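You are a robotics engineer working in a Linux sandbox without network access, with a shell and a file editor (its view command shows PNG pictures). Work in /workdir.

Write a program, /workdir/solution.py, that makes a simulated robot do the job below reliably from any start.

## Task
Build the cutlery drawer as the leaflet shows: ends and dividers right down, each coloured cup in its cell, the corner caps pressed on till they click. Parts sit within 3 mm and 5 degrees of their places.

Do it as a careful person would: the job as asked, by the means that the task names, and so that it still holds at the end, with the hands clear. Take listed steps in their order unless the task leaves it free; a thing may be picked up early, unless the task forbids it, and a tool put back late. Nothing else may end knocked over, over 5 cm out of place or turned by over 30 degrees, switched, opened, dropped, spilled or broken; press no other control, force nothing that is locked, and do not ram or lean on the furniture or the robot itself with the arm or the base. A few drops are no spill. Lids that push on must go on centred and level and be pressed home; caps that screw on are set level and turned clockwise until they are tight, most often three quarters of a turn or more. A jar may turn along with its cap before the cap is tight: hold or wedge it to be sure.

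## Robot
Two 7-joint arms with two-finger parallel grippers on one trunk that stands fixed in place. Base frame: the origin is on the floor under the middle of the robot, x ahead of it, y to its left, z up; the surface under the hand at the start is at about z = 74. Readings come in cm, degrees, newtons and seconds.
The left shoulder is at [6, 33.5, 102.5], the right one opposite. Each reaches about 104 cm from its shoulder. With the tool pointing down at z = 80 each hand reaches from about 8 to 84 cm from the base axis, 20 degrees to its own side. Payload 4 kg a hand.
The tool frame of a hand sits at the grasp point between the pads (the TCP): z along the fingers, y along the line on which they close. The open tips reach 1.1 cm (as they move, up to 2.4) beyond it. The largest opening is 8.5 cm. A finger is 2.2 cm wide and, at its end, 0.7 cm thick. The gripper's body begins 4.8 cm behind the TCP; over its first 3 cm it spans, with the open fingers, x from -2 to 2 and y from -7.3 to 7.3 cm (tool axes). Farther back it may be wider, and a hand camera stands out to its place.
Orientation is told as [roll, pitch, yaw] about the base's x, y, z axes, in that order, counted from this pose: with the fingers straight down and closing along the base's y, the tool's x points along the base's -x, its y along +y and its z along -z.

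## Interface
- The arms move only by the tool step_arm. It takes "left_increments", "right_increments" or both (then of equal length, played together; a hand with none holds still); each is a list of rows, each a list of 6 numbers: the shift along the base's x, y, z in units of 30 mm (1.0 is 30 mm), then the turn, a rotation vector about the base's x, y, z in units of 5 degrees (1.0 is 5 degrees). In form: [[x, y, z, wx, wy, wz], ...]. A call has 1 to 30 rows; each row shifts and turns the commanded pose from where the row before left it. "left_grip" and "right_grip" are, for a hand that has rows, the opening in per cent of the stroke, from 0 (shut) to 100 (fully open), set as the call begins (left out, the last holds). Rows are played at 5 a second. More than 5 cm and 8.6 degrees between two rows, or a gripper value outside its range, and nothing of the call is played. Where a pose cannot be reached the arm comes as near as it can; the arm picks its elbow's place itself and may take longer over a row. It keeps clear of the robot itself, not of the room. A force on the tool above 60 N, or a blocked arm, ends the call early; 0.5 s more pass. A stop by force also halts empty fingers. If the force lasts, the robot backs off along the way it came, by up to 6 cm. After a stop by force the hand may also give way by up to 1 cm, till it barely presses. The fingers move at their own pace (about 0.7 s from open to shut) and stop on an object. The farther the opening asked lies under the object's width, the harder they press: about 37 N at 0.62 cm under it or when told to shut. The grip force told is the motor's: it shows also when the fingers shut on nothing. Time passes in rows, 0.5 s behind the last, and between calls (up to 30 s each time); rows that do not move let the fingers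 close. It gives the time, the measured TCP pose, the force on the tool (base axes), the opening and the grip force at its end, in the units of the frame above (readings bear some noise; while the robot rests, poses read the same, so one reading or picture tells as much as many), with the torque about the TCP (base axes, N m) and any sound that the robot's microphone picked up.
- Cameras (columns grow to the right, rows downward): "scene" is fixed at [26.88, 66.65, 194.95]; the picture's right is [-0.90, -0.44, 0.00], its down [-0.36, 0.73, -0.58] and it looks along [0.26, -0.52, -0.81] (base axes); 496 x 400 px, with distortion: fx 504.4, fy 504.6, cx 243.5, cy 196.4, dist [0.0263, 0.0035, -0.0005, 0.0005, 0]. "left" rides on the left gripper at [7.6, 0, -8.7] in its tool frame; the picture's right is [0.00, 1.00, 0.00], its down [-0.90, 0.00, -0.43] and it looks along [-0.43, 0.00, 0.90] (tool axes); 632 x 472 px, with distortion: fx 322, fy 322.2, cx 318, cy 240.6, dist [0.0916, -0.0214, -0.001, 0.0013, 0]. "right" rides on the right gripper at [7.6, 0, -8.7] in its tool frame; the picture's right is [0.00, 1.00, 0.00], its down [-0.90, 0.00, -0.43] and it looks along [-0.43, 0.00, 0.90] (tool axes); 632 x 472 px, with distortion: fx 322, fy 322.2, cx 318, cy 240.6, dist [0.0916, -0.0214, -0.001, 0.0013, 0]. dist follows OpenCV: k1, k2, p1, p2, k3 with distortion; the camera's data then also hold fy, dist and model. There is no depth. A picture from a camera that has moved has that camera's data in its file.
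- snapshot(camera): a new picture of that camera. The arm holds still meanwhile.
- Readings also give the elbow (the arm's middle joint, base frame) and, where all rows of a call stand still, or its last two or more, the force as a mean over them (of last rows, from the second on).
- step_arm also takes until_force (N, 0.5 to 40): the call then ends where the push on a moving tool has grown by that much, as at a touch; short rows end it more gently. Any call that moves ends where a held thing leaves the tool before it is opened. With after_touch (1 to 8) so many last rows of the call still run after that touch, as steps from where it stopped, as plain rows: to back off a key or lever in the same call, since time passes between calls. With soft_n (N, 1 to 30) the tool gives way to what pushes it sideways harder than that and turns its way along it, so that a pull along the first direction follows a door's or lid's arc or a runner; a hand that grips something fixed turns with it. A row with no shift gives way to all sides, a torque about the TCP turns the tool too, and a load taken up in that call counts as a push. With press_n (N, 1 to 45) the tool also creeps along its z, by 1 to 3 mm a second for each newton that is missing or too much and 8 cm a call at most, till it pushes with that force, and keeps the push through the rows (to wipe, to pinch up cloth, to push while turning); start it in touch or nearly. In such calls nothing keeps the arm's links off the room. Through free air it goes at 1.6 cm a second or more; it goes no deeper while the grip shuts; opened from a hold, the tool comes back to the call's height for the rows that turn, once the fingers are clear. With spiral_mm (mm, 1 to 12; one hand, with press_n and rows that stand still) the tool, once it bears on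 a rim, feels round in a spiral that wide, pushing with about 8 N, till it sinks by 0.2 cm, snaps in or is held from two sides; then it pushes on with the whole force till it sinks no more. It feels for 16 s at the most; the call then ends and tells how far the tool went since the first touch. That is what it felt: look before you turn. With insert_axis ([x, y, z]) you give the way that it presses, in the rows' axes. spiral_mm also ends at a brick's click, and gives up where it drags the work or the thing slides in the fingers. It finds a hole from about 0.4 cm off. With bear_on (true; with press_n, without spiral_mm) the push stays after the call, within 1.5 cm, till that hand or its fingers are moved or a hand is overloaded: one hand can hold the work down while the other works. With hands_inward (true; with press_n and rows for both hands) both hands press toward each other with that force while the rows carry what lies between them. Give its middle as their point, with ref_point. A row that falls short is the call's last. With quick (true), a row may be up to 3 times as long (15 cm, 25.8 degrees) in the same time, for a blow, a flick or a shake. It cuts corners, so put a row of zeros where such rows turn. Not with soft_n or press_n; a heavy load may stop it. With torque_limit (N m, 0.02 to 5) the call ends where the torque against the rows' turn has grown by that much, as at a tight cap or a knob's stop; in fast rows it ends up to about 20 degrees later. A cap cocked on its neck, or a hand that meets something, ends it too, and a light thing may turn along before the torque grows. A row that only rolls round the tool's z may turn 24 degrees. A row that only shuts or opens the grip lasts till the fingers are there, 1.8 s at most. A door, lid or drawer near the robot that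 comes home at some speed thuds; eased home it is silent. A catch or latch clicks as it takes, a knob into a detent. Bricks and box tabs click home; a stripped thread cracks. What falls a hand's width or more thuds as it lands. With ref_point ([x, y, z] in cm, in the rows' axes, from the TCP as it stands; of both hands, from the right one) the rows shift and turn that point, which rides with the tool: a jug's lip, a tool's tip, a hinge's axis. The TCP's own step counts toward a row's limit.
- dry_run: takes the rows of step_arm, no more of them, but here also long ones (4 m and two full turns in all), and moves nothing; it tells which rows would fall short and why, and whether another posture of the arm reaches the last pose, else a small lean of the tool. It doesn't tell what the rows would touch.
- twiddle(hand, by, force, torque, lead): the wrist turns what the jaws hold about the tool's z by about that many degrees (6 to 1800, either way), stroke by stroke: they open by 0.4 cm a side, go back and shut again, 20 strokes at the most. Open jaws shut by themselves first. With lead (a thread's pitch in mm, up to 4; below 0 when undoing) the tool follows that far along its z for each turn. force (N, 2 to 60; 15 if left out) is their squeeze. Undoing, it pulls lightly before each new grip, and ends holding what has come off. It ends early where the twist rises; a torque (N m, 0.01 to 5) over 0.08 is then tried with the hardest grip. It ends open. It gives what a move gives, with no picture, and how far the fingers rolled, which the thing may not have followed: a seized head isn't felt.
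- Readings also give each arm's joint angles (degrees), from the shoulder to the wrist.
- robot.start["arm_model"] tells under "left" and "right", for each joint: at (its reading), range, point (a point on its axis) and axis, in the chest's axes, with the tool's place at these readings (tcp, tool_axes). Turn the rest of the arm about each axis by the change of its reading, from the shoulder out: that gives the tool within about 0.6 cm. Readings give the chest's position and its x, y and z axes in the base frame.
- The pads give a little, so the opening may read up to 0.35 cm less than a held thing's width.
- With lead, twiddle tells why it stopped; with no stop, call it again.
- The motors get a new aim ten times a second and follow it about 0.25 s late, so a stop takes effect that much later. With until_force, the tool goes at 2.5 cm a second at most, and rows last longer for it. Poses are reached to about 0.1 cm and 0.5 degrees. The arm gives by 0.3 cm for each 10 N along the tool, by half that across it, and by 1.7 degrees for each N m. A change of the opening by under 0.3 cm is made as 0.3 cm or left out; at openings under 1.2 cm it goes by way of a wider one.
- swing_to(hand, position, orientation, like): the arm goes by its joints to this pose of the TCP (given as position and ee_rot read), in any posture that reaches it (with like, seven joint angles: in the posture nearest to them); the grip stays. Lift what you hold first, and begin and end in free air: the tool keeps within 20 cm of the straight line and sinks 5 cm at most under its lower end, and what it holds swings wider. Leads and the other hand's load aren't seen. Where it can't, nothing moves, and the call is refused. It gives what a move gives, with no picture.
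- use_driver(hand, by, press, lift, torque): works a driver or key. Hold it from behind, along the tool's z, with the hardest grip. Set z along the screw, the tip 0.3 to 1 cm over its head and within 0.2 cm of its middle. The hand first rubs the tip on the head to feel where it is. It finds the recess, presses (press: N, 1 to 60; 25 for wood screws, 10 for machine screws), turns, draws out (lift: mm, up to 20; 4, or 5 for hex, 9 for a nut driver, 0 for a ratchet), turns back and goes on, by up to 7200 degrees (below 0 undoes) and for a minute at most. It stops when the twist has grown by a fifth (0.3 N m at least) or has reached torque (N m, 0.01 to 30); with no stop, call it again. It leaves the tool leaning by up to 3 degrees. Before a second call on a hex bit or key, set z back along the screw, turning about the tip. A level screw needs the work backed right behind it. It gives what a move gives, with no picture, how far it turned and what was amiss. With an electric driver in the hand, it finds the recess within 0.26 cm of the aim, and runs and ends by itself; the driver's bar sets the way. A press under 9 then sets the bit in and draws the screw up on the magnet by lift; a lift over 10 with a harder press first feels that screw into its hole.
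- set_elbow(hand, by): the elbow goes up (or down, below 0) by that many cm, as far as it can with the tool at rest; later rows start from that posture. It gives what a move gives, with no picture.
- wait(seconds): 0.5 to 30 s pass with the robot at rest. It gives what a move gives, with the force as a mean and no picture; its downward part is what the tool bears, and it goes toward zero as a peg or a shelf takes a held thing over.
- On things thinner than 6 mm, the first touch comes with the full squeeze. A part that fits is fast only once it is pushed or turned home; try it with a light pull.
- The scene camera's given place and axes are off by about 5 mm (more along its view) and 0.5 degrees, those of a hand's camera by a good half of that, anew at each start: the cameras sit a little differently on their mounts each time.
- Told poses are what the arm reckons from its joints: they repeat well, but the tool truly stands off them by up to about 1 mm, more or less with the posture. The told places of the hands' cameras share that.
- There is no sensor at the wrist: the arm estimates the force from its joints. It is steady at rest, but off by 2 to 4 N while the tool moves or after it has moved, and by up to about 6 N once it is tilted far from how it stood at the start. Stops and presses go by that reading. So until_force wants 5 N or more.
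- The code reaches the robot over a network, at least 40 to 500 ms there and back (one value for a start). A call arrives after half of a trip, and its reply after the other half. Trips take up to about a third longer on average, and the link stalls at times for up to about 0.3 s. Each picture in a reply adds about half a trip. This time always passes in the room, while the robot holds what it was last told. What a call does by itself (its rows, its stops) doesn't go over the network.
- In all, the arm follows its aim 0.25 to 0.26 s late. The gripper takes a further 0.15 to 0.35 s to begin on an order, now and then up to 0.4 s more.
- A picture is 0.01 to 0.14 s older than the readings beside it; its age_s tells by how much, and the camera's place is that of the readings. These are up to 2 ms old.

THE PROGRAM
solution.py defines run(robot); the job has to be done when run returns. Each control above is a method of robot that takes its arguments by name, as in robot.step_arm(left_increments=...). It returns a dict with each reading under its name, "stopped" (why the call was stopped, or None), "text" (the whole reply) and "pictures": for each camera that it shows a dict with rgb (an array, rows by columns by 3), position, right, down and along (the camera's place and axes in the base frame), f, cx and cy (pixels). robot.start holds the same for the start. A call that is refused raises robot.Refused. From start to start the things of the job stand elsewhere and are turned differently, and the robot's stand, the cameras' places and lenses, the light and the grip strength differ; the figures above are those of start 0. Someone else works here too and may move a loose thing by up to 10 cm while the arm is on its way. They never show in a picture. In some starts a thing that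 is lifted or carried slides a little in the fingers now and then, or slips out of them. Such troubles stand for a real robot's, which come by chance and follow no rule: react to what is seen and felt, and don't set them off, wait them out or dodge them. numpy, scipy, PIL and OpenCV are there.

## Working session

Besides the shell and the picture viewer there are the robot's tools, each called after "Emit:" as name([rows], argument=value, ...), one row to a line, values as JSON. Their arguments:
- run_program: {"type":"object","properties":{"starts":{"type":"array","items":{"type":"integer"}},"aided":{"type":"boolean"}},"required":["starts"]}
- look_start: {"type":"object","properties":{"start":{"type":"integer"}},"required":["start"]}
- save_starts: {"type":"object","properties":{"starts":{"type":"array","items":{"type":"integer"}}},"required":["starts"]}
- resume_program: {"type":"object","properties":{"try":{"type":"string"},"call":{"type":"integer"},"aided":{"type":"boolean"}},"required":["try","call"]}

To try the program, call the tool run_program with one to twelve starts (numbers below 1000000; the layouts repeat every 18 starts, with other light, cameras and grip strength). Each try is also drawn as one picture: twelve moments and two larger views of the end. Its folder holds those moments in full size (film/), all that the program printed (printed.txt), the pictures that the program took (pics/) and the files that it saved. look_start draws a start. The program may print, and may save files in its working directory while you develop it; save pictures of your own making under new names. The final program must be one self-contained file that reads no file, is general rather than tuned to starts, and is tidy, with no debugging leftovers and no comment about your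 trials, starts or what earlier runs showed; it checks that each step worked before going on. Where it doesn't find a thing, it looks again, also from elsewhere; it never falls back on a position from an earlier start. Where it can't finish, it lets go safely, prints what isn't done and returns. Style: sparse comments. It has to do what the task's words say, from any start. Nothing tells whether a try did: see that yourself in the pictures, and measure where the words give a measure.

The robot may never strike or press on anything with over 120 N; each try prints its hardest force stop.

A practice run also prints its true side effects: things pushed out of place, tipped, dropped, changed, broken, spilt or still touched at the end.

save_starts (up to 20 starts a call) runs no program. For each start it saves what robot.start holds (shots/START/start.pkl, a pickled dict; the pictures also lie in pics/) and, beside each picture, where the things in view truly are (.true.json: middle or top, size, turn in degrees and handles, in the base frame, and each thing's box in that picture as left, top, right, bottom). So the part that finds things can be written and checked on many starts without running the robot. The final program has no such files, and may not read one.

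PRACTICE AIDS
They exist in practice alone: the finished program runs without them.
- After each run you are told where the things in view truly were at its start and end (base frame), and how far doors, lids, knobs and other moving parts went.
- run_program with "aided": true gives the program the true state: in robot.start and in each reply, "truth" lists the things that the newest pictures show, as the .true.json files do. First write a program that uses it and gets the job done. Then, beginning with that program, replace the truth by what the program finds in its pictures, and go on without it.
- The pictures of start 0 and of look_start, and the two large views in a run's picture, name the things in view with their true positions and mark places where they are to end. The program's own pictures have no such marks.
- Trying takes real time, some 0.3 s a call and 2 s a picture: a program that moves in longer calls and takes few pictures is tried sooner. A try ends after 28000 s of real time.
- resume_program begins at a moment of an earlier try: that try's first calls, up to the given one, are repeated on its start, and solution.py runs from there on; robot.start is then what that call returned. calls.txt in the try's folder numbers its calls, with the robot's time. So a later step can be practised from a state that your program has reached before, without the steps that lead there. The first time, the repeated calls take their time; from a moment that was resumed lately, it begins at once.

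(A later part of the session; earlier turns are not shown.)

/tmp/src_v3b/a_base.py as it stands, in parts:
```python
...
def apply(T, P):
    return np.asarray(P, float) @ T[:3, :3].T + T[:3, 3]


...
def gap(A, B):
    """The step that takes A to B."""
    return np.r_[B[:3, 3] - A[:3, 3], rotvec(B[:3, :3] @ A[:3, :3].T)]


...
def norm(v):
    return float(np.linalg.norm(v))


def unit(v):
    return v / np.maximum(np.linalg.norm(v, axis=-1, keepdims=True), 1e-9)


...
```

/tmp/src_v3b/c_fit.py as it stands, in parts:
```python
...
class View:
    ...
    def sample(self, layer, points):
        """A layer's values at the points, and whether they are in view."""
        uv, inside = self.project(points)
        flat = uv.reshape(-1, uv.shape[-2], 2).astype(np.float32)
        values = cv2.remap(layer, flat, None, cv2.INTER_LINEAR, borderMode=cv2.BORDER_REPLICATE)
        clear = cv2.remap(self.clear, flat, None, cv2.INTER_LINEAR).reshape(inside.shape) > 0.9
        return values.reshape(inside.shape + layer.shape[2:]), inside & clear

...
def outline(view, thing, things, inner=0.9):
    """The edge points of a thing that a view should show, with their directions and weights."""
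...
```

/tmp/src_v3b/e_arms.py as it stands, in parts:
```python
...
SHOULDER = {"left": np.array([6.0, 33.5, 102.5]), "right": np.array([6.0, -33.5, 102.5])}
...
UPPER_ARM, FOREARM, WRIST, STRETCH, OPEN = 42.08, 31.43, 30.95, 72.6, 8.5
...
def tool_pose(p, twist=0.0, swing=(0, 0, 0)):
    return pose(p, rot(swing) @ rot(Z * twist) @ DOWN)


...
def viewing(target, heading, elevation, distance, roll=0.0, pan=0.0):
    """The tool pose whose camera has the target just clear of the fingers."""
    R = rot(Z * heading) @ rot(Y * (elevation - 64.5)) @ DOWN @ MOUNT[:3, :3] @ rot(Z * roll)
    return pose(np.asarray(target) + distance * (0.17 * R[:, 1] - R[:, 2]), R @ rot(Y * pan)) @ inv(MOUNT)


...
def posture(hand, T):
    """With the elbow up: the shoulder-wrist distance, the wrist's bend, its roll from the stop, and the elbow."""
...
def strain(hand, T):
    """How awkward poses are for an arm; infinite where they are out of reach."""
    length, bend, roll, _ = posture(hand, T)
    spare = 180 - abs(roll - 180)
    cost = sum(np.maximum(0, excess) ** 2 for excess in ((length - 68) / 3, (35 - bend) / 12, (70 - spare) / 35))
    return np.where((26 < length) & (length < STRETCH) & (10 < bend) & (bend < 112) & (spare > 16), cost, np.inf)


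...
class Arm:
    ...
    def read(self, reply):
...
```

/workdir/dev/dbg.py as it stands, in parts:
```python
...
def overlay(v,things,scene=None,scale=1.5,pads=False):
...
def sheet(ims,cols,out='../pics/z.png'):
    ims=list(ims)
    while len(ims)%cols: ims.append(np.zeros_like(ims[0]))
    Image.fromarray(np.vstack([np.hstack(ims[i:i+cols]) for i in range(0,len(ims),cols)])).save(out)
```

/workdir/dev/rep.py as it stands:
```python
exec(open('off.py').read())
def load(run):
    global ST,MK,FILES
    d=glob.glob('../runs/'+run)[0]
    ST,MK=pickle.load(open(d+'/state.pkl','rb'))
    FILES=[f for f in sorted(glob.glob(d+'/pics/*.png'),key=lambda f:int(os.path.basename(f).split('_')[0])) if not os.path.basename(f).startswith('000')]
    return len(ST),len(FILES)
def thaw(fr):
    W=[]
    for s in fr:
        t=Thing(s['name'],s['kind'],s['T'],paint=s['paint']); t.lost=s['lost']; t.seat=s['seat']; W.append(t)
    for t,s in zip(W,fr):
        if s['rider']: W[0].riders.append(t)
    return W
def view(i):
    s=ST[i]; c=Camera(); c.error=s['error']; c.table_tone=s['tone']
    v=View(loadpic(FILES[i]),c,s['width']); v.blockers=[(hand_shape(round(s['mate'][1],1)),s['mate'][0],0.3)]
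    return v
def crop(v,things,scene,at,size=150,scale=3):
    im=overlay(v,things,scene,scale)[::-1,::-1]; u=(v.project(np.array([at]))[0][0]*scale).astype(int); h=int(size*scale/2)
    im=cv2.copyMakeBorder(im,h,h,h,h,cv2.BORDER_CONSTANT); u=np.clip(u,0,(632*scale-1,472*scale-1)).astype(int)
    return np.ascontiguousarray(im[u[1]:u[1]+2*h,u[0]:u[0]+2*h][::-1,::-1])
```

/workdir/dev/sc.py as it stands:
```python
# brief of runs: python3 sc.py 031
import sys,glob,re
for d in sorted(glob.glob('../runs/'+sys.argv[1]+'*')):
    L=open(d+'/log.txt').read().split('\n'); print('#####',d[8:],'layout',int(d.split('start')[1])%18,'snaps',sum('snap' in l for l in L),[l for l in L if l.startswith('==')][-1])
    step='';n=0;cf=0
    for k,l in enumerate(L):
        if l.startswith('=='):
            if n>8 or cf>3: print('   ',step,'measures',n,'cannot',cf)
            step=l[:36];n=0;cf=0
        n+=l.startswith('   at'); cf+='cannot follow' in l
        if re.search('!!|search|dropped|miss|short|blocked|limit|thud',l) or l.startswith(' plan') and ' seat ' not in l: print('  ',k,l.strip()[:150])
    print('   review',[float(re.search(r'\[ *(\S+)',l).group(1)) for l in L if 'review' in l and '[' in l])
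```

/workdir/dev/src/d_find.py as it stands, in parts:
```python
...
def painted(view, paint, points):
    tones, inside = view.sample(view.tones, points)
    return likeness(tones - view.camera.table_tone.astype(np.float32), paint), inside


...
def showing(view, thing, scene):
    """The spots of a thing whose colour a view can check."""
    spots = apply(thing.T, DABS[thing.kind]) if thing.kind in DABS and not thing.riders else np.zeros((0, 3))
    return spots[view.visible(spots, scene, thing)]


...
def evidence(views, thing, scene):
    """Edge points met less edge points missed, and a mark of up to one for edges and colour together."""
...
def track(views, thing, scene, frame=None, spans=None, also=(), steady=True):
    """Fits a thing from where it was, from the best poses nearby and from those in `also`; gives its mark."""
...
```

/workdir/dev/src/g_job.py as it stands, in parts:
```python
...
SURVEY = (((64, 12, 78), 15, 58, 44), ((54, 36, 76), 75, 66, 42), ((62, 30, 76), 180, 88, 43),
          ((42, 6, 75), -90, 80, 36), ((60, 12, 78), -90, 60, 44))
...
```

```bash
cd /workdir/dev; python3 sc.py 033 | cut -c1-170; grep found ../runs/033_start68/log.txt
```

```text
##### 033_start66 layout 12 snaps 4 == 16 a corner cap clock 1231.1 cpu 272
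   16 found short stand [ 74.18 -40.64  74.  ] 19.11 0.73
   19 plan the back 5.53 right table 1.2 [ 56. -28.  74.]
   192 dropped at [60.65 30.02 80.27]
   193 !! the red cup slipped out
   195 search 132 5 red cup 0.85 [54.3  37.16 76.67] 66.11 90.82
   196 plan the red cup 5.33 left table 5.5 [52.  36.  76.8]
   202 search 139 5 red cup 1.02 [48.72 35.4  76.74] 100.02 91.61
   212 !! the right hand has no free way
    == 9 the red cup clock 634.0 cpu 153 measures 0 cannot 8
   235 !! the corner cap is not where it was
   237 search 159 6 corner cap 0.85 [47.97 21.57 74.6 ] -5.04 0.0
   268 dropped at [ 57.04 -31.23  80.95]
   269 !! the corner cap slipped out
   271 search 177 5 corner cap 1.11 [ 55.92 -32.98  74.64] -6.59 180.0
   322 plan a corner cap 9.36 left table 2.1 [ 52.   -28.    75.05]
   328 search 206 5 corner cap 0.77 [ 51.92 -28.26  75.  ] -1.51 90.0
   329 plan a corner cap 5.71 right table 2.1 [ 56. -36.  74.]
   336 search 213 5 corner cap 0.87 [ 55.85 -35.5   74.62] -9.93 0.0
   review [94.8, 246.78, 83.68, 90.83, 266.5, 235.75, 18.94, 50.3, 16.39, 27.74, 26.76, 19.81, 28.92]
##### 033_start67 layout 13 snaps 4 == 12 a corner cap clock 924.5 cpu 229
   16 found short stand [ 66.77 -42.85  74.  ] 26.29 0.68
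   19 plan the back 5.37 right table 1.2 [ 48. -32.  74.]
   review [92.2, 268.22, 48.79, 73.92, 248.09, 217.2, 26.48, 31.76, 18.28, 19.03, 27.84, 31.04, 27.6]
##### 033_start68 layout 14 snaps 3 == 20 a corner cap clock 2066.3 cpu 530
   16 found short stand [ 59.07 -42.23  74.  ] 161.18 0.65
   39 plan the front 9.76 left table 1.6 [68. 40. 74.]
   297 !! the corner cap is not where it was
    == 12 a corner cap clock 1041.8 cpu  measures 0 cannot 14
   299 search 179 5 corner cap 0.0
   300 search 179 5 corner cap 0.0
   304 search 189 15 corner cap 0.0
   305 search 194 5 corner cap 0.0
   306 search 194 5 corner cap 0.0
   307 search 204 15 corner cap 0.0
   308 !! the corner cap is not to be found
   310 search 209 5 corner cap 0.0
   311 search 209 5 corner cap 0.0
   312 travel miss left [ 0.35 -0.81  0.23  0.69 -0.21 -4.03] 80.0 (array(64.19), np.float64(89.77321084208752), np.float64(47.57077848195064))
   327 search 219 15 corner cap 0.0
   328 !! the corner cap is not to be found
    == 14 a corner cap clock 1305.5 cpu  measures 0 cannot 14
   330 search 224 5 corner cap 0.0
   331 search 224 5 corner cap 0.0
   332 search 234 15 corner cap 0.0
   333 !! the corner cap is not to be found
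   335 search 239 5 corner cap 0.0
   336 search 239 5 corner cap 0.0
   337 search 249 15 corner cap 0.0
   338 !! the corner cap is not to be found
   340 search 254 5 corner cap 0.0
   341 search 254 5 corner cap 0.0
   342 search 264 15 corner cap 0.0
   343 !! the corner cap is not to be found
   345 search 269 5 corner cap 0.0
   346 search 269 5 corner cap 0.0
   347 search 279 15 corner cap 0.0
   348 !! the corner cap is not to be found
   350 search 284 5 corner cap 0.0
   351 search 284 5 corner cap 0.0
   352 search 294 15 corner cap 0.0
   353 !! the corner cap is not to be found
   355 search 299 5 corner cap 0.0
   356 search 299 5 corner cap 0.0
   357 search 309 15 corner cap 0.0
   358 !! the corner cap is not to be found
   review [86.12, 274.56, 80.97, 98.28, 266.78, 280.7, 58.66, 78.34, 59.76, 31.5, 23.28, 29.28]
##### 033_start69 layout 15 snaps 4 == 12 a corner cap clock 1041.2 cpu 235
   16 found short stand [ 66.27 -42.06  74.  ] 164.89 0.66
   19 plan the back 6.05 right table 1.2 [ 72. -32.  74.]
   46 plan the front 5.3 left table 1.6 [68. 32. 74.]
   157 plan the teal cup 4.43 left table 5.6 [52. 20. 74.]
   review [34.44, 272.41, 37.79, 134.31, 269.17, 246.64, 33.12, 55.09, 34.96, 20.92, 23.52, 27.53, 25.51]
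##### 033_start70 layout 16 snaps 4 == 12 a corner cap clock 1038.0 cpu 242
   16 found short stand [ 61.24 -40.18  74.  ] 172.12 0.62
   19 plan the back 10.12 right table 1.2 [ 56. -32.  74.]
   162 plan the teal cup 4.95 left table 5.6 [52. 20. 74.]
   review [91.94, 245.55, 52.57, 90.51, 271.2, 228.42, 71.06, 46.62, 27.3, 24.22, 30.36, 22.54, 23.88]
##### 033_start71 layout 17 snaps 4 == 17 a corner cap clock 1680.1 cpu 362
   18 found short stand [ 68.36 -53.22  74.  ] 33.9 0.52
   21 plan the back 4.69 right table 1.2 [ 52. -56.  74.]
   189 right 609.8 stopped in row 5 (right hand): the arm was blocked (hand on something outside); the commanded pose is now the measured one  [-0.9 -0.2  2.
   214 right 654.0 stopped in row 5 (right hand): the arm was blocked (hand on something outside); the commanded pose is now the measured one  [-0.6  0.8  3.
   215 !! the teal cup does not go in
    == 6 the teal cup clock 512.8 cpu 12 measures 26 cannot 0
   217 plan the teal cup 5.4 right table 5.6 [48. 20. 74.]
   238 plan the yellow cup 5.44 left table 5.6 [48. 20. 74.]
   250 short ['left hand out of reach, approached as far as the arm can: row 5 (row 5: joint 1 at its end (1 is at the shoulder); short by 0.8 cm and 3.0 deg
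   251 travel miss left [  6.75 -19.28  -3.26  34.23 -21.24 -60.36] 169.5 (array(61.04), np.float64(44.47702812988119), np.float64(76.66555076537857))
    == 8 the yellow cup clock 727.6 cpu  measures 4 cannot 133
   404 dropped at [62.16 26.32 76.52]
   405 !! the red cup slipped out
   407 search 184 5 red cup 0.77 [60.88 29.89 77.26] 80.78 177.03
   408 plan the red cup 6.06 left table 5.5 [60.  24.  76.8]
   415 search 191 5 red cup 0.93 [56.9  24.49 76.79] 80.59 88.29
   416 plan the red cup 5.36 left table 5.5 [52. 20. 74.]
   423 search 199 6 red cup 0.83 [52.08 19.86 76.97] 58.87 1.55
   429 short ['left hand out of reach, approached as far as the arm can: row 8 (row 8: joint 1 at its end (1 is at the shoulder); short by 0.9 cm and 4.0 deg
   430 travel miss left [  5.01 -19.45  -3.06  38.77 -23.22 -67.24] 184.3 (array(58.04), np.float64(44.36039576424016), np.float64(86.20571334267011))
    == 10 the red cup clock 866.1 cpu 20 measures 4 cannot 52
   541 dropped at [51.99  8.6  83.83]
   542 !! the corner cap slipped out
   544 search 238 6 corner cap 1.09 [54.05  5.91 74.78] -18.75 180.0
   568 plan a corner cap 8.76 left table 2.1 [64.   28.   75.05]
   575 search 256 5 corner cap 0.84 [63.94 27.63 75.09] 0.05 90.0
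   579 !! the corner cap is not where it was
   581 search 263 5 corner cap 0.81 [63.91 27.63 75.1 ] 3.73 90.0
   585 !! the corner cap is not where it was
   587 search 270 5 corner cap 0.91 [63.93 27.61 75.1 ] 4.71 90.0
   588 plan a corner cap 4.92 left table 2.1 [72. 24. 74.]
   595 search 275 3 corner cap 0.85 [71.96 23.98 74.68] -4.58 0.0
   review [167.75, 331.08, 54.74, 96.28, 269.48, 244.73, 46.52, 89.82, 51.4, 35.33, 28.5, 38.77, 21.9]
found shell [68.18  0.05 74.03] 96.79 0.89
found leaflet [84.51  0.79 74.76] -90.88 0.9
found front [76.21 26.98 73.96] -87.28 0.91
found teal cup [52.1  42.82 74.  ] 96.14 0.72
found yellow cup [71.71 47.44 74.01] 44.2 0.78
found red cup [56.97 31.31 74.  ] 43.89 0.69
found long divider [47.5  -9.43 74.49] -79.86 0.86
found long divider [ 43.07 -10.24  74.47] -79.78 0.9
found cross divider [ 59.78 -40.11  74.51] 161.23 0.92
found cross divider [ 58.33 -44.38  74.47] 161.21 0.83
found back [ 72.37 -29.3   73.98] -100.75 0.93
found corner cap [43.83 22.38 74.01] 75.79 0.88
found corner cap [ 58.76 -24.7   74.  ] 76.11 0.87
found corner cap [ 52.6  -31.55  74.  ] 0.19 0.83
found corner cap [47.75 27.42 74.01] -0.31 0.92
found long stand [45.3  -9.85 74.  ] -79.79 0.56
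found short stand [ 59.07 -42.23  74.  ] 161.18 0.65
!! the corner cap is not to be found
!! the corner cap is not to be found
!! the corner cap is not to be found
!! the corner cap is not to be found
!! the corner cap is not to be found
!! the corner cap is not to be found
!! the corner cap is not to be found
!! the corner cap is not to be found
```

```bash
cd /workdir/dev; sed -n 292,300p ../runs/033_start68/log.txt | cut -c1-200; cat > o1.py <<'EOF'
# overlays of all known things on views: o1.py RUN "[i,...]" [scale] [cols]
exec(open('rep.py').read())
load(sys.argv[1]); ims=[]
for i in eval(sys.argv[2]):
    W=[t for t in thaw(ST[i]['things']) if t.T is not None]
    ims.append(np.ascontiguousarray(overlay(view(i),[t for t in W if t.kind!='leaflet'],[t for t in W if not t.lost],float(sys.argv[3]) if len(sys.argv)>3 else 1)))
sheet(ims,int(sys.argv[4]) if len(sys.argv)>4 else 3)
EOF
python3 o1.py 033_start68 "[173,174,175,176,177,178]"
```

```text
    cannot follow left 5 22 0
    cannot follow left 5 22 1
    cannot follow left 21 8 0
    cannot follow left 17 20 1
   seen 173 corner cap [ 58.76 -24.79  74.  ] -113.89 0.84
   seen 174 corner cap [ 58.76 -24.79  74.  ] -113.89 0.0
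!! the corner cap is not where it was
== 13 a corner cap clock 1072.3 cpu 246
   search 179 5 corner cap 0.0
```

View /workdir/pics/z.png

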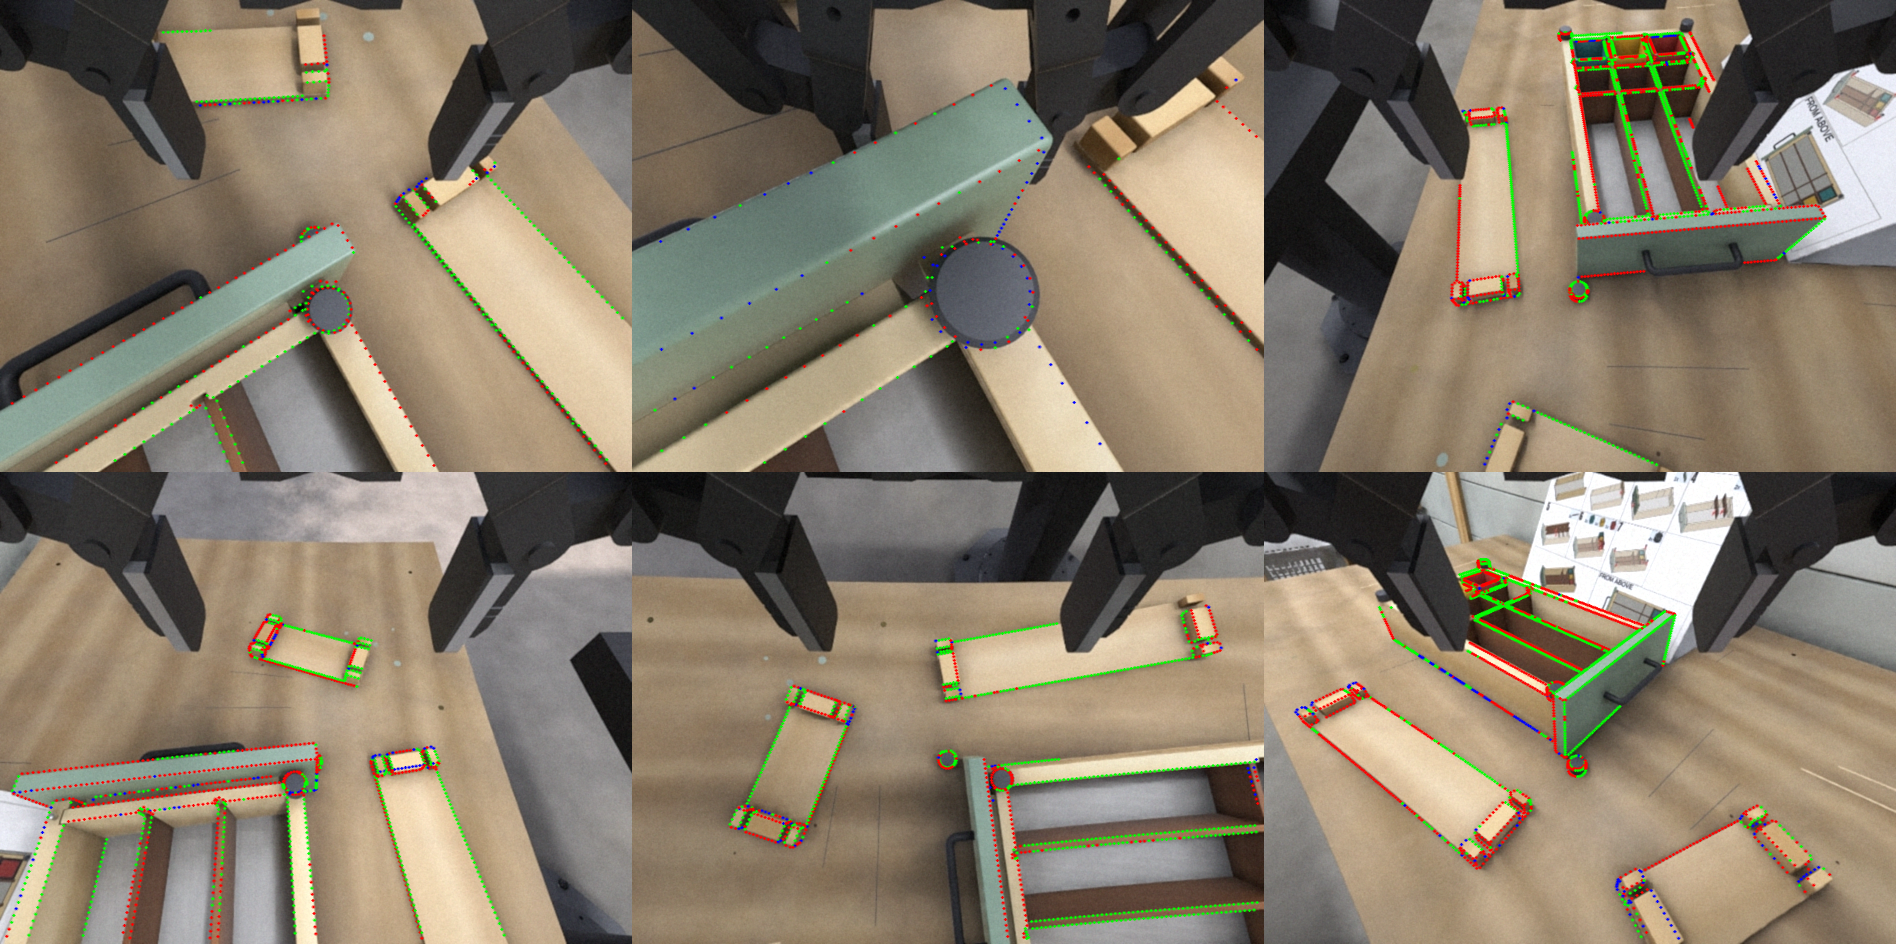

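```bash
cd /workdir/dev; sed -n 158,252p ../runs/033_start71/log.txt | grep -v "seen\|cannot" | cut -c1-250; sed -n 196,216p ../runs/033_start66/log.txt | cut -c1-200
```

```text
   gripped 5.59 5.6
   in hand 0.79 [ 0.06  0.02  0.09 -0.09 -0.45  0.12] [ 0.04 -0.17  0.13 -0.05 -0.11 -0.04] [ 67.97 -16.25  74.08]
   at 6.84 6.78 0.19 [-0.09 -0.14 -6.81  0.2   0.47 -0.3 ]
   in hand 0.82 [ 0.09  0.01  0.7   0.15 -1.71  0.06] [ 0.02 -0.16  0.15 -0.03 -0.08 -0.04] [ 67.96 -16.24  74.08]
   at 6.06 5.89 0.09 [-0.07  0.03 -5.97 -0.1   1.66  0.15]
   in hand 0.77 [ 0.   -0.   -0.    0.01  0.02 -0.07] [ 0.03 -0.17  0.15 -0.04 -0.08 -0.04] [ 67.96 -16.24  74.09]
   at 5.3 5.26 0.06 [ 0.05  0.01 -5.28 -0.2  -0.2   0.19]
   in hand 0.73 [ 0.07 -0.01  0.02 -0.11 -0.84 -0.07] [ 0.03 -0.18  0.15 -0.05 -0.07 -0.05] [ 67.97 -16.26  74.09]
   at 2.55 2.41 0.12 [-0.1  -0.03 -2.48  0.53  0.91 -0.24]
   in hand 0.73 [ 0.03  0.01  0.02  0.14 -0.16 -0.08] [ 0.03 -0.16  0.14 -0.06 -0.1  -0.06] [ 67.97 -16.25  74.08]
   at 0.42 0.42 0.12 [-0.1   0.02 -0.42 -0.08 -0.01  0.24]
   in hand 0.79 [ 0.    0.    0.    0.06 -0.03  0.  ] [ 0.02 -0.15  0.13 -0.06 -0.1  -0.1 ] [ 67.96 -16.24  74.06]
   at 0.42 0.39 0.14 [-0.12  0.04 -0.41  0.16  0.21  0.2 ]
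   in hand 0.75 [ 0.    0.01  0.    0.07 -0.03 -0.02] [ 0.02 -0.15  0.12 -0.05 -0.08 -0.08] [ 67.95 -16.23  74.06]
   at 0.43 0.36 0.13 [-0.11  0.04 -0.39  0.36  0.36 -0.2 ]
   in hand 0.74 [-0.   -0.    0.   -0.01  0.03 -0.02] [ 0.01 -0.15  0.12 -0.05 -0.09 -0.07] [ 67.95 -16.23  74.06]
   at 0.42 0.37 0.12 [-0.1   0.03 -0.39  0.26  0.29 -0.18]
   in hand 0.8 [-0.    0.   -0.    0.04  0.01 -0.01] [ 0.04 -0.16  0.1  -0.05 -0.1  -0.08] [ 67.96 -16.24  74.05]
   at 0.39 0.37 0.11 [-0.1   0.02 -0.38  0.11 -0.07  0.14]
   in hand 0.75 [ 0.    0.    0.    0.03 -0.01 -0.01] [ 0.02 -0.17  0.1  -0.06 -0.11 -0.09] [ 67.95 -16.25  74.04]
   at 0.39 0.35 0.13 [-0.11  0.03 -0.37  0.22  0.15  0.15]
   in hand 0.76 [-0.   -0.   -0.   -0.    0.01 -0.01] [ 0.02 -0.17  0.1  -0.05 -0.12 -0.08] [ 67.96 -16.24  74.05]
   at 0.39 0.34 0.13 [-0.12  0.03 -0.37  0.21  0.25  0.15]
   in hand 0.77 [ 0.    0.    0.    0.01 -0.01 -0.01] [ 0.02 -0.17  0.09 -0.04 -0.09 -0.07] [ 67.94 -16.23  74.04]
   at 0.39 0.34 0.11 [-0.1   0.03 -0.36  0.26  0.18 -0.04]
   in hand 0.79 [ 0.01 -0.01  0.   -0.05 -0.06  0.04] [ 0.03 -0.16  0.11 -0.04 -0.11 -0.09] [ 67.97 -16.24  74.07]
   at 0.4 0.31 0.14 [-0.12  0.05 -0.35  0.53  0.41 -0.12]
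   in hand 0.81 [-0.   -0.    0.   -0.04  0.01 -0.04] [ 0.02 -0.15  0.1  -0.03 -0.09 -0.09] [ 67.95 -16.21  74.05]
   at 0.38 0.35 0.11 [-0.1   0.02 -0.37  0.17  0.15 -0.07]
    right 609.8 stopped in row 5 (right hand): the arm was blocked (hand on something outside); the commanded pose is now the measured one  [-0.9 -0.2  2.5] 5.59
   in hand 0.73 [-0.09 -0.   -0.03 -0.02  0.95  0.  ] [ 0.03 -0.2   0.13 -0.06 -0.1  -0.07] [ 67.95 -16.27  74.1 ]
   at 0.38 0.29 0.11 [-0.08  0.07 -0.33  0.28 -0.7   0.03]
   in hand 0.77 [ 0.07 -0.    0.02 -0.04 -0.79  0.07] [ 0.04 -0.14  0.12 -0.04 -0.07 -0.1 ] [ 67.96 -16.23  74.07]
   at 1.17 1.09 0.06 [-0.06 -0.   -1.13  0.07  0.67 -0.03]
   in hand 0.79 [ 0.01  0.    0.    0.01 -0.09  0.01] [ 0.04 -0.15  0.12 -0.04 -0.08 -0.1 ] [ 67.98 -16.23  74.07]
   at 0.44 0.38 0.1 [-0.09  0.04 -0.41  0.26  0.3   0.07]
   in hand 0.76 [ 0.01  0.    0.    0.04 -0.05  0.01] [ 0.05 -0.16  0.11 -0.04 -0.08 -0.09] [ 67.98 -16.25  74.05]
   at 0.43 0.39 0.1 [-0.07  0.02 -0.41  0.2   0.25 -0.36]
   in hand 0.81 [-0.01  0.    0.    0.03  0.05 -0.04] [ 0.02 -0.14  0.12 -0.05 -0.1  -0.09] [ 67.96 -16.23  74.07]
   at 0.4 0.37 0.1 [-0.08  0.03 -0.39  0.18 -0.18  0.31]
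   in hand 0.75 [ 0.   -0.    0.   -0.03 -0.02  0.  ] [ 0.03 -0.16  0.12 -0.04 -0.07 -0.09] [ 67.96 -16.24  74.07]
   at 0.42 0.39 0.09 [-0.09  0.02 -0.4   0.11  0.21 -0.09]
   in hand 0.81 [-0.    0.   -0.    0.04 -0.01 -0.02] [ 0.   -0.17  0.12 -0.05 -0.07 -0.09] [ 67.96 -16.23  74.06]
   at 0.42 0.35 0.11 [-0.1   0.03 -0.39  0.35  0.38 -0.06]
   in hand 0.77 [-0.   -0.   -0.   -0.01  0.02 -0.01] [ 0.02 -0.16  0.11 -0.05 -0.08 -0.09] [ 67.98 -16.23  74.05]
   at 0.39 0.34 0.1 [-0.09  0.04 -0.37  0.47  0.13  0.03]
   in hand 0.79 [ 0.    0.    0.    0.03  0.   -0.01] [-0.   -0.16  0.13 -0.05 -0.08 -0.08] [ 67.95 -16.23  74.08]
   at 0.39 0.37 0.1 [-0.09  0.   -0.38  0.    0.16  0.11]
   in hand 0.82 [-0.    0.   -0.    0.01  0.02 -0.01] [ 0.   -0.18  0.11 -0.05 -0.09 -0.08] [ 67.97 -16.25  74.05]
   at 0.4 0.35 0.13 [-0.11  0.02 -0.37  0.14  0.35  0.21]
   in hand 0.77 [ 0.   -0.    0.   -0.04 -0.02 -0.01] [ 0.01 -0.17  0.15 -0.06 -0.08 -0.09] [ 67.98 -16.24  74.09]
   at 0.37 0.34 0.08 [-0.07  0.02 -0.35  0.17 -0.19  0.11]
   in hand 0.79 [ 0.    0.    0.   -0.02 -0.04  0.01] [ 0.03 -0.15  0.1  -0.05 -0.1  -0.1 ] [ 67.99 -16.24  74.06]
   at 0.38 0.33 0.11 [-0.1   0.03 -0.36  0.28  0.25  0.07]
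    right 654.0 stopped in row 5 (right hand): the arm was blocked (hand on something outside); the commanded pose is now the measured one  [-0.6  0.8  3.8] 5.59
!! the teal cup does not go in
== 7 the teal cup clock 654.0 cpu 172
 plan the teal cup 5.4 right table 5.6 [48. 20. 74.]
    right 671.6 stopped in row 10 (right hand): force  [ 0.5 -1.4  0.6] 5.59
   down [ 0.09  0.08  0.21  0.48 -0.32 -0.09]
 plan the teal cup 0.95 right seat 5.6 [ 74.62 -31.24  77.1 ]
   round [ 0.01  0.   -0.01  0.03 -0.45  0.42]
   gripped 5.59 5.6
   in hand 0.92 [-0.03  0.14  0.02  1.05  0.18  0.04] [ 0.07 -0.19  0.14  0.04 -0.06 -0.04] [ 68.   -16.24  74.08]
   at 6.68 6.57 0.31 [ 0.19 -0.22 -6.63 -1.13  0.   -0.27]
   in hand 0.9 [-0.    0.   -0.    0.04  0.02 -0.01] [ 0.06 -0.19  0.12  0.01 -0.07 -0.05] [ 68.01 -16.25  74.06]
   at 5.26 5.25 0.04 [-0.01  0.02 -5.25 -0.09 -0.02  0.23]
   in hand 0.88 [ 0.05  0.04 -0.    0.42 -0.48  0.  ] [ 0.06 -0.18  0.15  0.   -0.06 -0.04] [ 68.01 -16.24  74.09]
   at 2.54 2.44 0.13 [-0.05 -0.1  -2.49 -0.51  0.55 -0.24]
   in hand 0.88 [ 0.01  0.03  0.01  0.16 -0.02 -0.07] [ 0.07 -0.17  0.17 -0.03 -0.03 -0.05] [ 68.   -16.24  74.11]
   at -0.02 -0.06 0.02 [-0.   -0.01  0.04 -0.35 -0.01 -0.18]
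   inspect teal cup 0.76 0.02 0.12 [ 0.1   0.   -0.02  0.2  -0.64  0.39]
== 8 the yellow cup clock 727.6 cpu 190
 plan the yellow cup 5.44 left table 5.6 [48. 20. 74.]
   round [-0.08 -0.06 -0.04  0.25 -0.12  0.04]
   gripped 5.62 5.6
    left 762.9 stopped in row 9 (left hand): force  [2.1 0.7 0.6] 5.62
   down [ 0.05 -0.05  0.13 -0.   -0.2   0.11]
 plan the yellow cup 0.13 right seat 5.6 [ 68.2  -31.25  77.02]
   round [ 0.09  0.   -0.04 -0.1  -0.4   0.23]
   gripped 5.59 5.6
    short ['left hand out of reach, approached as far as the arm can: row 5 (row 5: joint 1 at its end (1 is at the shoulder); short by 0.8 cm and 3.0 degrees)'] [175.3, -44.6, 91.6, 99.3, 73.3, 73.6, 9.7]
    travel miss left [  6.75 -19.28  -3.26  34.23 -21.24 -60.36] 169.5 (array(61.04), np.float64(44.47702812988119), np.float64(76.66555076537857))
   search 132 5 red cup 0.85 [54.3  37.16 76.67] 66.11 90.82
 plan the red cup 5.33 left table 5.5 [52.  36.  76.8]
   seen 133 red cup [51.23 38.46 76.71] 147.91 0.74
   seen 134 red cup [51.22 38.42 76.71] 147.93 0.86
   round [-0.11 -0.01  0.06  0.03 -0.09  0.2 ]
   gripped 5.54 5.5
   down [ 0.01 -0.03 -0.1   0.26  0.15 -0.08]
   search 139 5 red cup 1.02 [48.72 35.4  76.74] 100.02 91.61
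 plan the red cup 1.29 right seat 5.6 [ 64.44 -21.66  76.96]
    cannot follow right 0 0 0
    cannot follow right 0 0 1
    cannot follow right 4 0 0
    cannot follow right 0 10 0
    cannot follow right 4 8 1
    cannot follow right 5 10 0
    cannot follow right 5 22 0
    cannot follow right 5 22 1
!! the right hand has no free way
== 10 the red cup clock 747.6 cpu 165
 plan the red cup 3.4 right seat 5.6 [ 64.44 -21.66  76.96]
   seen 140 red cup [52.1  36.   76.84] 177.12 0.75
```

```bash
cd /workdir/dev; cat > j1.py <<'EOF'
exec(open('rep.py').read())
load(sys.argv[1]); last={}
for i in eval(sys.argv[2]):
    T=view(i).tool; h=ST[i]['hand']
    if h in last and norm(gap(last[h],T)[:3])<9: continue
    last[h]=T; L,b,r,e=posture(h,T); span=T[:3,3]-WRIST*T[:3,2]-SHOULDER[h]; u=e-SHOULDER[h]
    print(i,h,T[:3,3].round(),'wrist',(span+SHOULDER[h]).round(),'len %.0f bend %.0f roll %.0f'%(L,b,r),'j2 %.0f'%np.degrees(np.arctan2(u[:2]@unit(span[:2]),u[2])),'az %.0f'%np.degrees(np.arctan2(span[1],span[0])),ST[i]['load'])
EOF
python3 j1.py 033_start71 "range(88,215)"; python3 - <<'EOF'
import pickle,numpy as np
s=pickle.load(open('/workdir/shots/0/start.pkl','rb'))
for j in s['arm_model']['left']['joints'] if 'joints' in s['arm_model']['left'] else [s['arm_model']['left']]: print(j)
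EOF
```

```text
88 right [ 65. -16.  88.] wrist [ 64. -16. 119.] len 63 bend 69 roll 254 j2 49 az 16 7
89 left [50. -6. 99.] wrist [ 33.   1. 123.] len 47 bend 27 roll 85 j2 23 az -51 None
102 right [46. 26. 92.] wrist [ 44.  22. 122.] len 70 bend 77 roll 196 j2 58 az 55 None
104 right [ 74. -31.  91.] wrist [ 69. -31. 121.] len 66 bend 67 roll 179 j2 51 az 2 3
105 left [ 60. -16. 101.] wrist [ 44.  -6. 126.] len 60 bend 36 roll 62 j2 37 az -46 None
156 right [48. 20. 92.] wrist [ 43.  17. 122.] len 66 bend 69 roll 155 j2 51 az 54 None
158 right [ 74. -31.  91.] wrist [ 74. -36. 121.] len 71 bend 88 roll 274 j2 62 az -2 3
168 left [85. 20. 92.] wrist [ 71.  21. 120.] len 69 bend 53 roll 187 j2 58 az -11 None
170 right [48. 20. 92.] wrist [ 45.  16. 122.] len 66 bend 68 roll 189 j2 50 az 51 None
172 right [ 68. -31.  91.] wrist [ 63. -31. 121.] len 60 bend 57 roll 179 j2 42 az 2 4
176 left [ 47.  -2. 104.] wrist [ 33.   3. 131.] len 50 bend 43 roll 133 j2 16 az -48 None
178 right [62. 26. 92.] wrist [ 61.   8. 117.] len 70 bend 60 roll 60 j2 63 az 37 None
180 left [ 62.  21. 103.] wrist [ 62.  17. 134.] len 66 bend 90 roll 106 j2 40 az -16 None
181 left [ 62.  32. 103.] wrist [ 62.  35. 134.] len 64 bend 85 roll 267 j2 36 az 2 None
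183 left [ 53.  17. 100.] wrist [ 44.   9. 129.] len 53 bend 65 roll 89 j2 24 az -33 None
184 left [ 53.  36. 100.] wrist [ 45.  44. 129.] len 48 bend 54 roll 287 j2 16 az 15 None
185 left [61. 31. 89.] wrist [ 65.  57. 106.] len 63 bend 94 roll 46 j2 61 az 22 None
187 left [ 57.  19. 103.] wrist [ 56.  15. 134.] len 62 bend 84 roll 110 j2 32 az -20 None
188 left [ 57.  30. 103.] wrist [ 56.  34. 134.] len 59 bend 79 roll 268 j2 28 az 0 None
190 left [ 48.  15. 100.] wrist [ 39.   7. 129.] len 50 bend 65 roll 95 j2 19 az -39 None
191 left [ 48.  34. 100.] wrist [ 39.  42. 129.] len 43 bend 52 roll 287 j2 9 az 14 None
192 left [57. 25. 89.] wrist [ 72.  22. 116.] len 68 bend 104 roll 181 j2 60 az -10 None
194 left [ 48.  20. 103.] wrist [ 47.  20. 134.] len 53 bend 72 roll 19 j2 17 az -18 None
198 left [ 43.  11. 100.] wrist [ 34.   3. 129.] len 49 bend 67 roll 102 j2 18 az -47 None
199 left [ 43.  29. 100.] wrist [ 34.  37. 129.] len 39 bend 48 roll 294 j2 2 az 7 None
200 right [52. 20. 92.] wrist [ 50.  16. 122.] len 69 bend 76 roll 191 j2 56 az 48 None
202 right [ 62. -31.  91.] wrist [ 57. -31. 121.] len 54 bend 50 roll 178 j2 34 az 2 5
203 left [ 38.  -9. 106.] wrist [ 23.   1. 131.] len 46 bend 36 roll 97 j2 11 az -62 None
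212 right [ 47. -61.  88.] wrist [ 44. -65. 118.] len 52 bend 54 roll 276 j2 35 az -39 None
214 right [ 78. -34.  87.] wrist [ 73. -34. 118.] len 69 bend 70 roll 182 j2 60 az -1 14
{'at': [1.38, 33.5, -36.66, 76.71, 19.9, 76.22, 141.83], 'range': [[-175.0, 175.0], [-126.0, 126.0], [-175.0, 175.0], [2.0, 145.0], [-175.0, 175.0], [-117.0, 117.0], [-175.0, 175.0]], 'point': [[6.0, 33.0, -12.84], [6.01, 33.54, 0.0], [17.64, 33.89, 17.54], [28.92, 33.11, 35.3], [44.5, 20.11, 30.52], [52.58, 13.74, 27.98], [52.56, 13.75, 11.24]], 'axis': [[0.0, 0.0, -1.0], [0.0242, 0.9997, 0.0], [0.5518, -0.0133, 0.8339], [0.5172, 0.7899, -0.3296], [0.7636, -0.5998, -0.2393], [0.6179, 0.7863, 0.0009], [-0.0002, 0.0014, -1.0]], 'slides': [False, False, False, False, False, False, False], 'tcp': [52.56, 13.77, -2.97], 'tool_axes': [[-1.0, -0.0001, 0.0002], [-0.0001, 1.0, 0.0014], [-0.0002, 0.0014, -1.0]]}
```

```bash
cd /workdir/dev; sed -n 575,592p ../runs/033_start71/log.txt | grep -v cannot | cut -c1-200; cat > o2.py <<'EOF'
# overlay of the thing nearest to the TCP: o2.py "[(run,i,kind),...]"
exec(open('rep.py').read())
ims=[]
for run,i,kind in eval(sys.argv[1]):
    load(run); W=[t for t in thaw(ST[i]['things']) if t.T is not None]; v=view(i)
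    t=min((t for t in W if t.kind==kind and t.seat is None),key=lambda t:norm(t.T[:3,3]-apply(v.tool,Z*5))); S=[x for x in W if not x.lost]
    e0=evidence([v],t,S); m=track([v],t,S); sp=showing(v,t,S)
    print(run,i,np.round(e0,2),m,len(outline(v,t,S)[0]),len(sp),painted(v,t.paint,sp)[0].mean() if len(sp) else None,np.median(v.sample(v.tones,sp)[0]-v.camera.table_tone,0) if len(sp) else None)
    ims.append(np.ascontiguousarray(overlay(v,[t],S,1)))
sheet(ims,3)
EOF
python3 o2.py "[('032_start63',72,'long'),('032_start63',73,'long'),('033_start71',257,'cap'),('033_start71',258,'cap'),('033_start71',264,'cap'),('033_start71',265,'cap')]"
```

```text
   down [-0.01  0.03  0.1  -0.1   0.07  0.03]
   search 256 5 corner cap 0.84 [63.94 27.63 75.09] 0.05 90.0
 plan a corner cap 2.42 right seat 2.1 [57.59  2.25 81.51]
   seen 257 corner cap [64.21 28.11 75.09] -91.52 0.57
   seen 258 corner cap [64.19 28.06 75.09] -93.57 0.42
!! the corner cap is not where it was
== 16 a corner cap clock 1610.9 cpu 351
   search 263 5 corner cap 0.81 [63.91 27.63 75.1 ] 3.73 90.0
 plan a corner cap 5.42 right seat 2.1 [57.59  2.25 81.51]
   seen 264 corner cap [64.19 28.13 75.1 ] -97.18 0.69
   seen 265 corner cap [64.15 28.07 75.1 ] -98.04 0.47
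!! the corner cap is not where it was
== 17 a corner cap clock 1680.1 cpu 362
   search 270 5 corner cap 0.91 [63.93 27.61 75.1 ] 4.71 90.0
 plan a corner cap 4.92 left table 2.1 [72. 24. 74.]
   seen 271 corner cap [63.94 28.17 75.09] 79.08 0.89
   seen 272 corner cap [63.93 28.13 75.09] 81.33 0.88
   round [-0.11 -0.07 -0.01 -0.1  -0.    0.02]
032_start63 72 [73.38  0.93] 0.9457321222101105 133 27 0.6823919 [ 0.089  0.035 -0.29 ]
032_start63 73 [80.94  0.39] 0.39309690210940884 137 10 0.22369428 [ 0.031  0.137 -0.082]
033_start71 257 [-9.79  0.36] 0.5722550892161523 56 9 0.40840396 [-0.036  0.119 -1.111]
033_start71 258 [24.71  0.44] 0.4241622865667852 58 9 0.26516938 [-0.039  0.113 -1.235]
033_start71 264 [-12.54   0.33] 0.6873360757691337 56 9 0.50073004 [-0.051  0.121 -1.042]
033_start71 265 [18.58  0.47] 0.47399435762094627 58 9 0.29367477 [-0.039  0.118 -1.094]
```

View /workdir/pics/z.png

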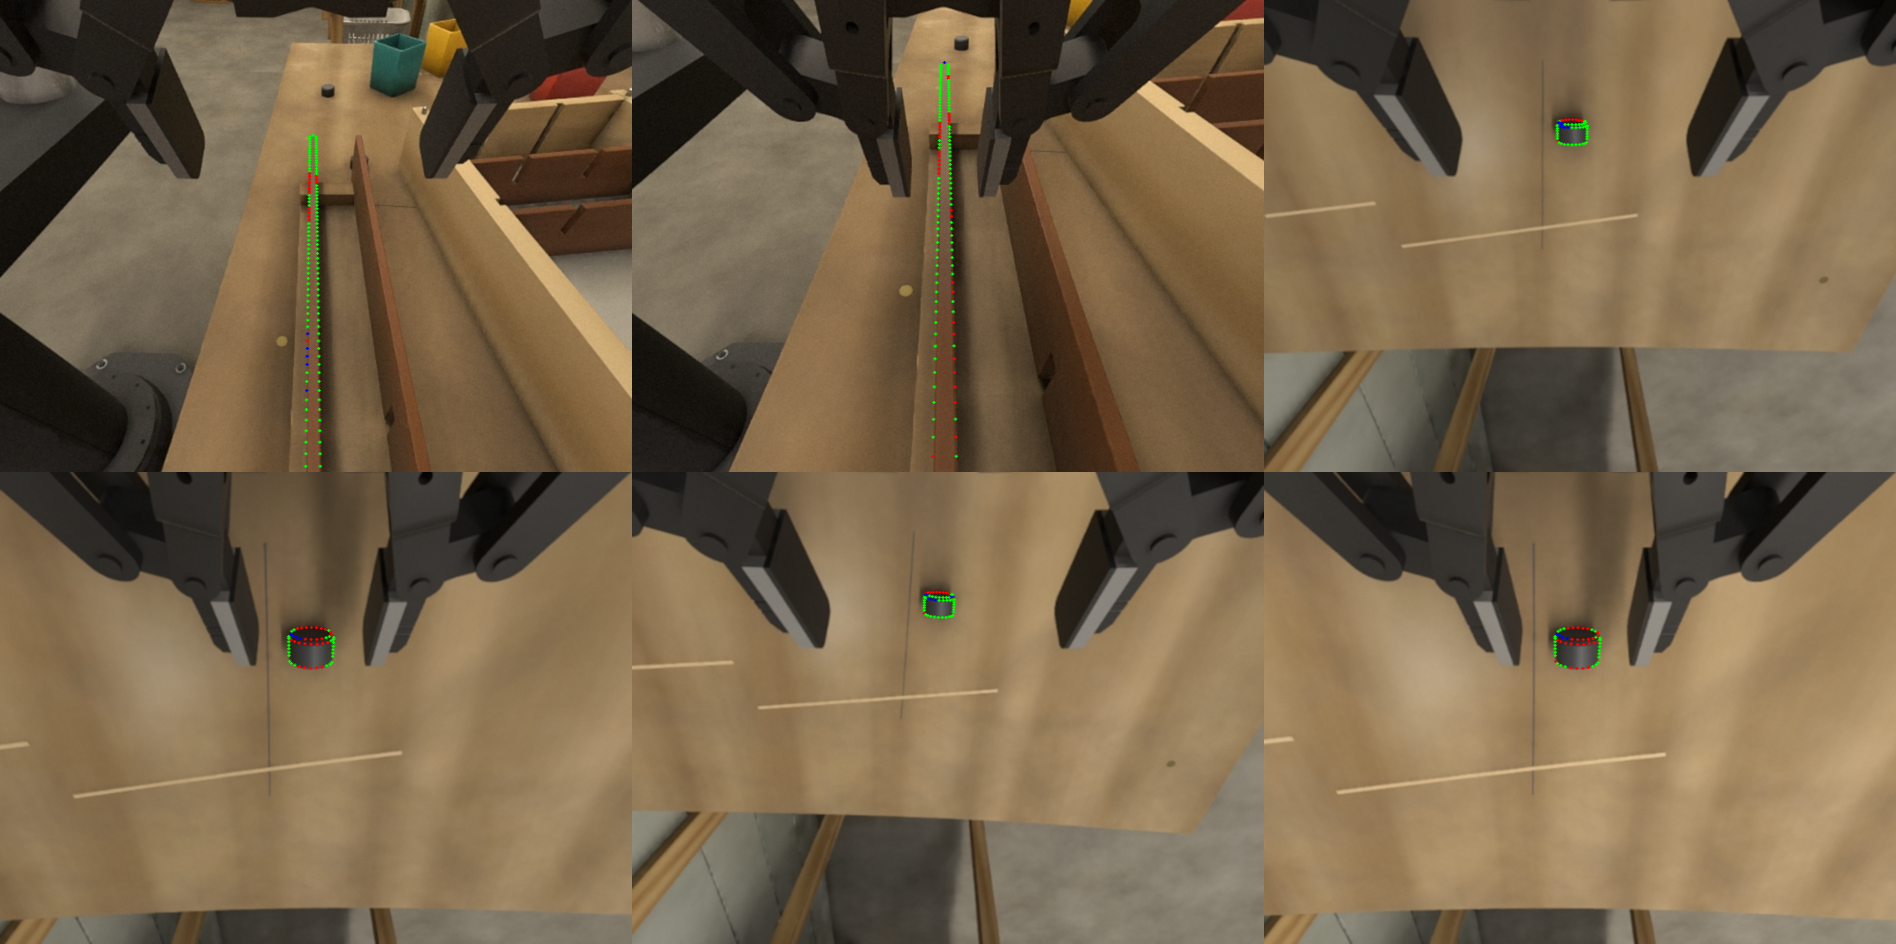

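```bash
cd /workdir/dev; python3 - <<'EOF'
exec(open('rep.py').read())
def j2(h,T):
    e=posture(h,T)[3]; span=T[:3,3]-WRIST*T[:3,2]-SHOULDER[h]; u=e-SHOULDER[h]; return np.degrees(np.arctan2(u[:2]@unit(span[:2]),u[2]))
for nudge,swing in (((0, 0, 0), 0), ((-7, 6, 0), 25), ((4, -6, 0), -20)):
    print([ (round(j2('left',T)),round(float(strain('left',T)),1)) for T in [viewing(np.add(t,nudge),h+swing,e,d) for t,h,e,d in SURVEY]])
for p in [(30,58,106),(30,73,100),(28,70,100),(32,68,98),(30,66,96)]: print(p,j2('left',tool_pose(p,180)))
ims=[]
for r in sorted(glob.glob('../runs/03[23]*'))[::2]:
    load(os.path.basename(r)); ims+= [view(1).picture['rgb'][::-1,::-1,::-1][::2,::2].copy(), view(6).picture['rgb'][::-1,::-1,::-1][::2,::2].copy()]
cv2.imwrite('/workdir/pics/z.png',np.vstack([np.hstack(ims[i:i+4]) for i in range(0,12,4)]))
EOF
```

```text
[(31, 0.6), (22, 0.0), (5, 0.0), (34, 0.7), (35, 0.0)]
[(23, 0.0), (15, 0.0), (0, 0.0), (25, 2.0), (17, 0.2)]
[(38, 2.0), (28, 0.1), (12, 0.0), (40, 0.1), (54, inf)]
(30, 58, 106) 5.133205149830276
(30, 73, 100) 23.100626576727453
(28, 70, 100) 18.496545199337298
(32, 68, 98) 20.29134933291662
(30, 66, 96) 18.115416977004266
```

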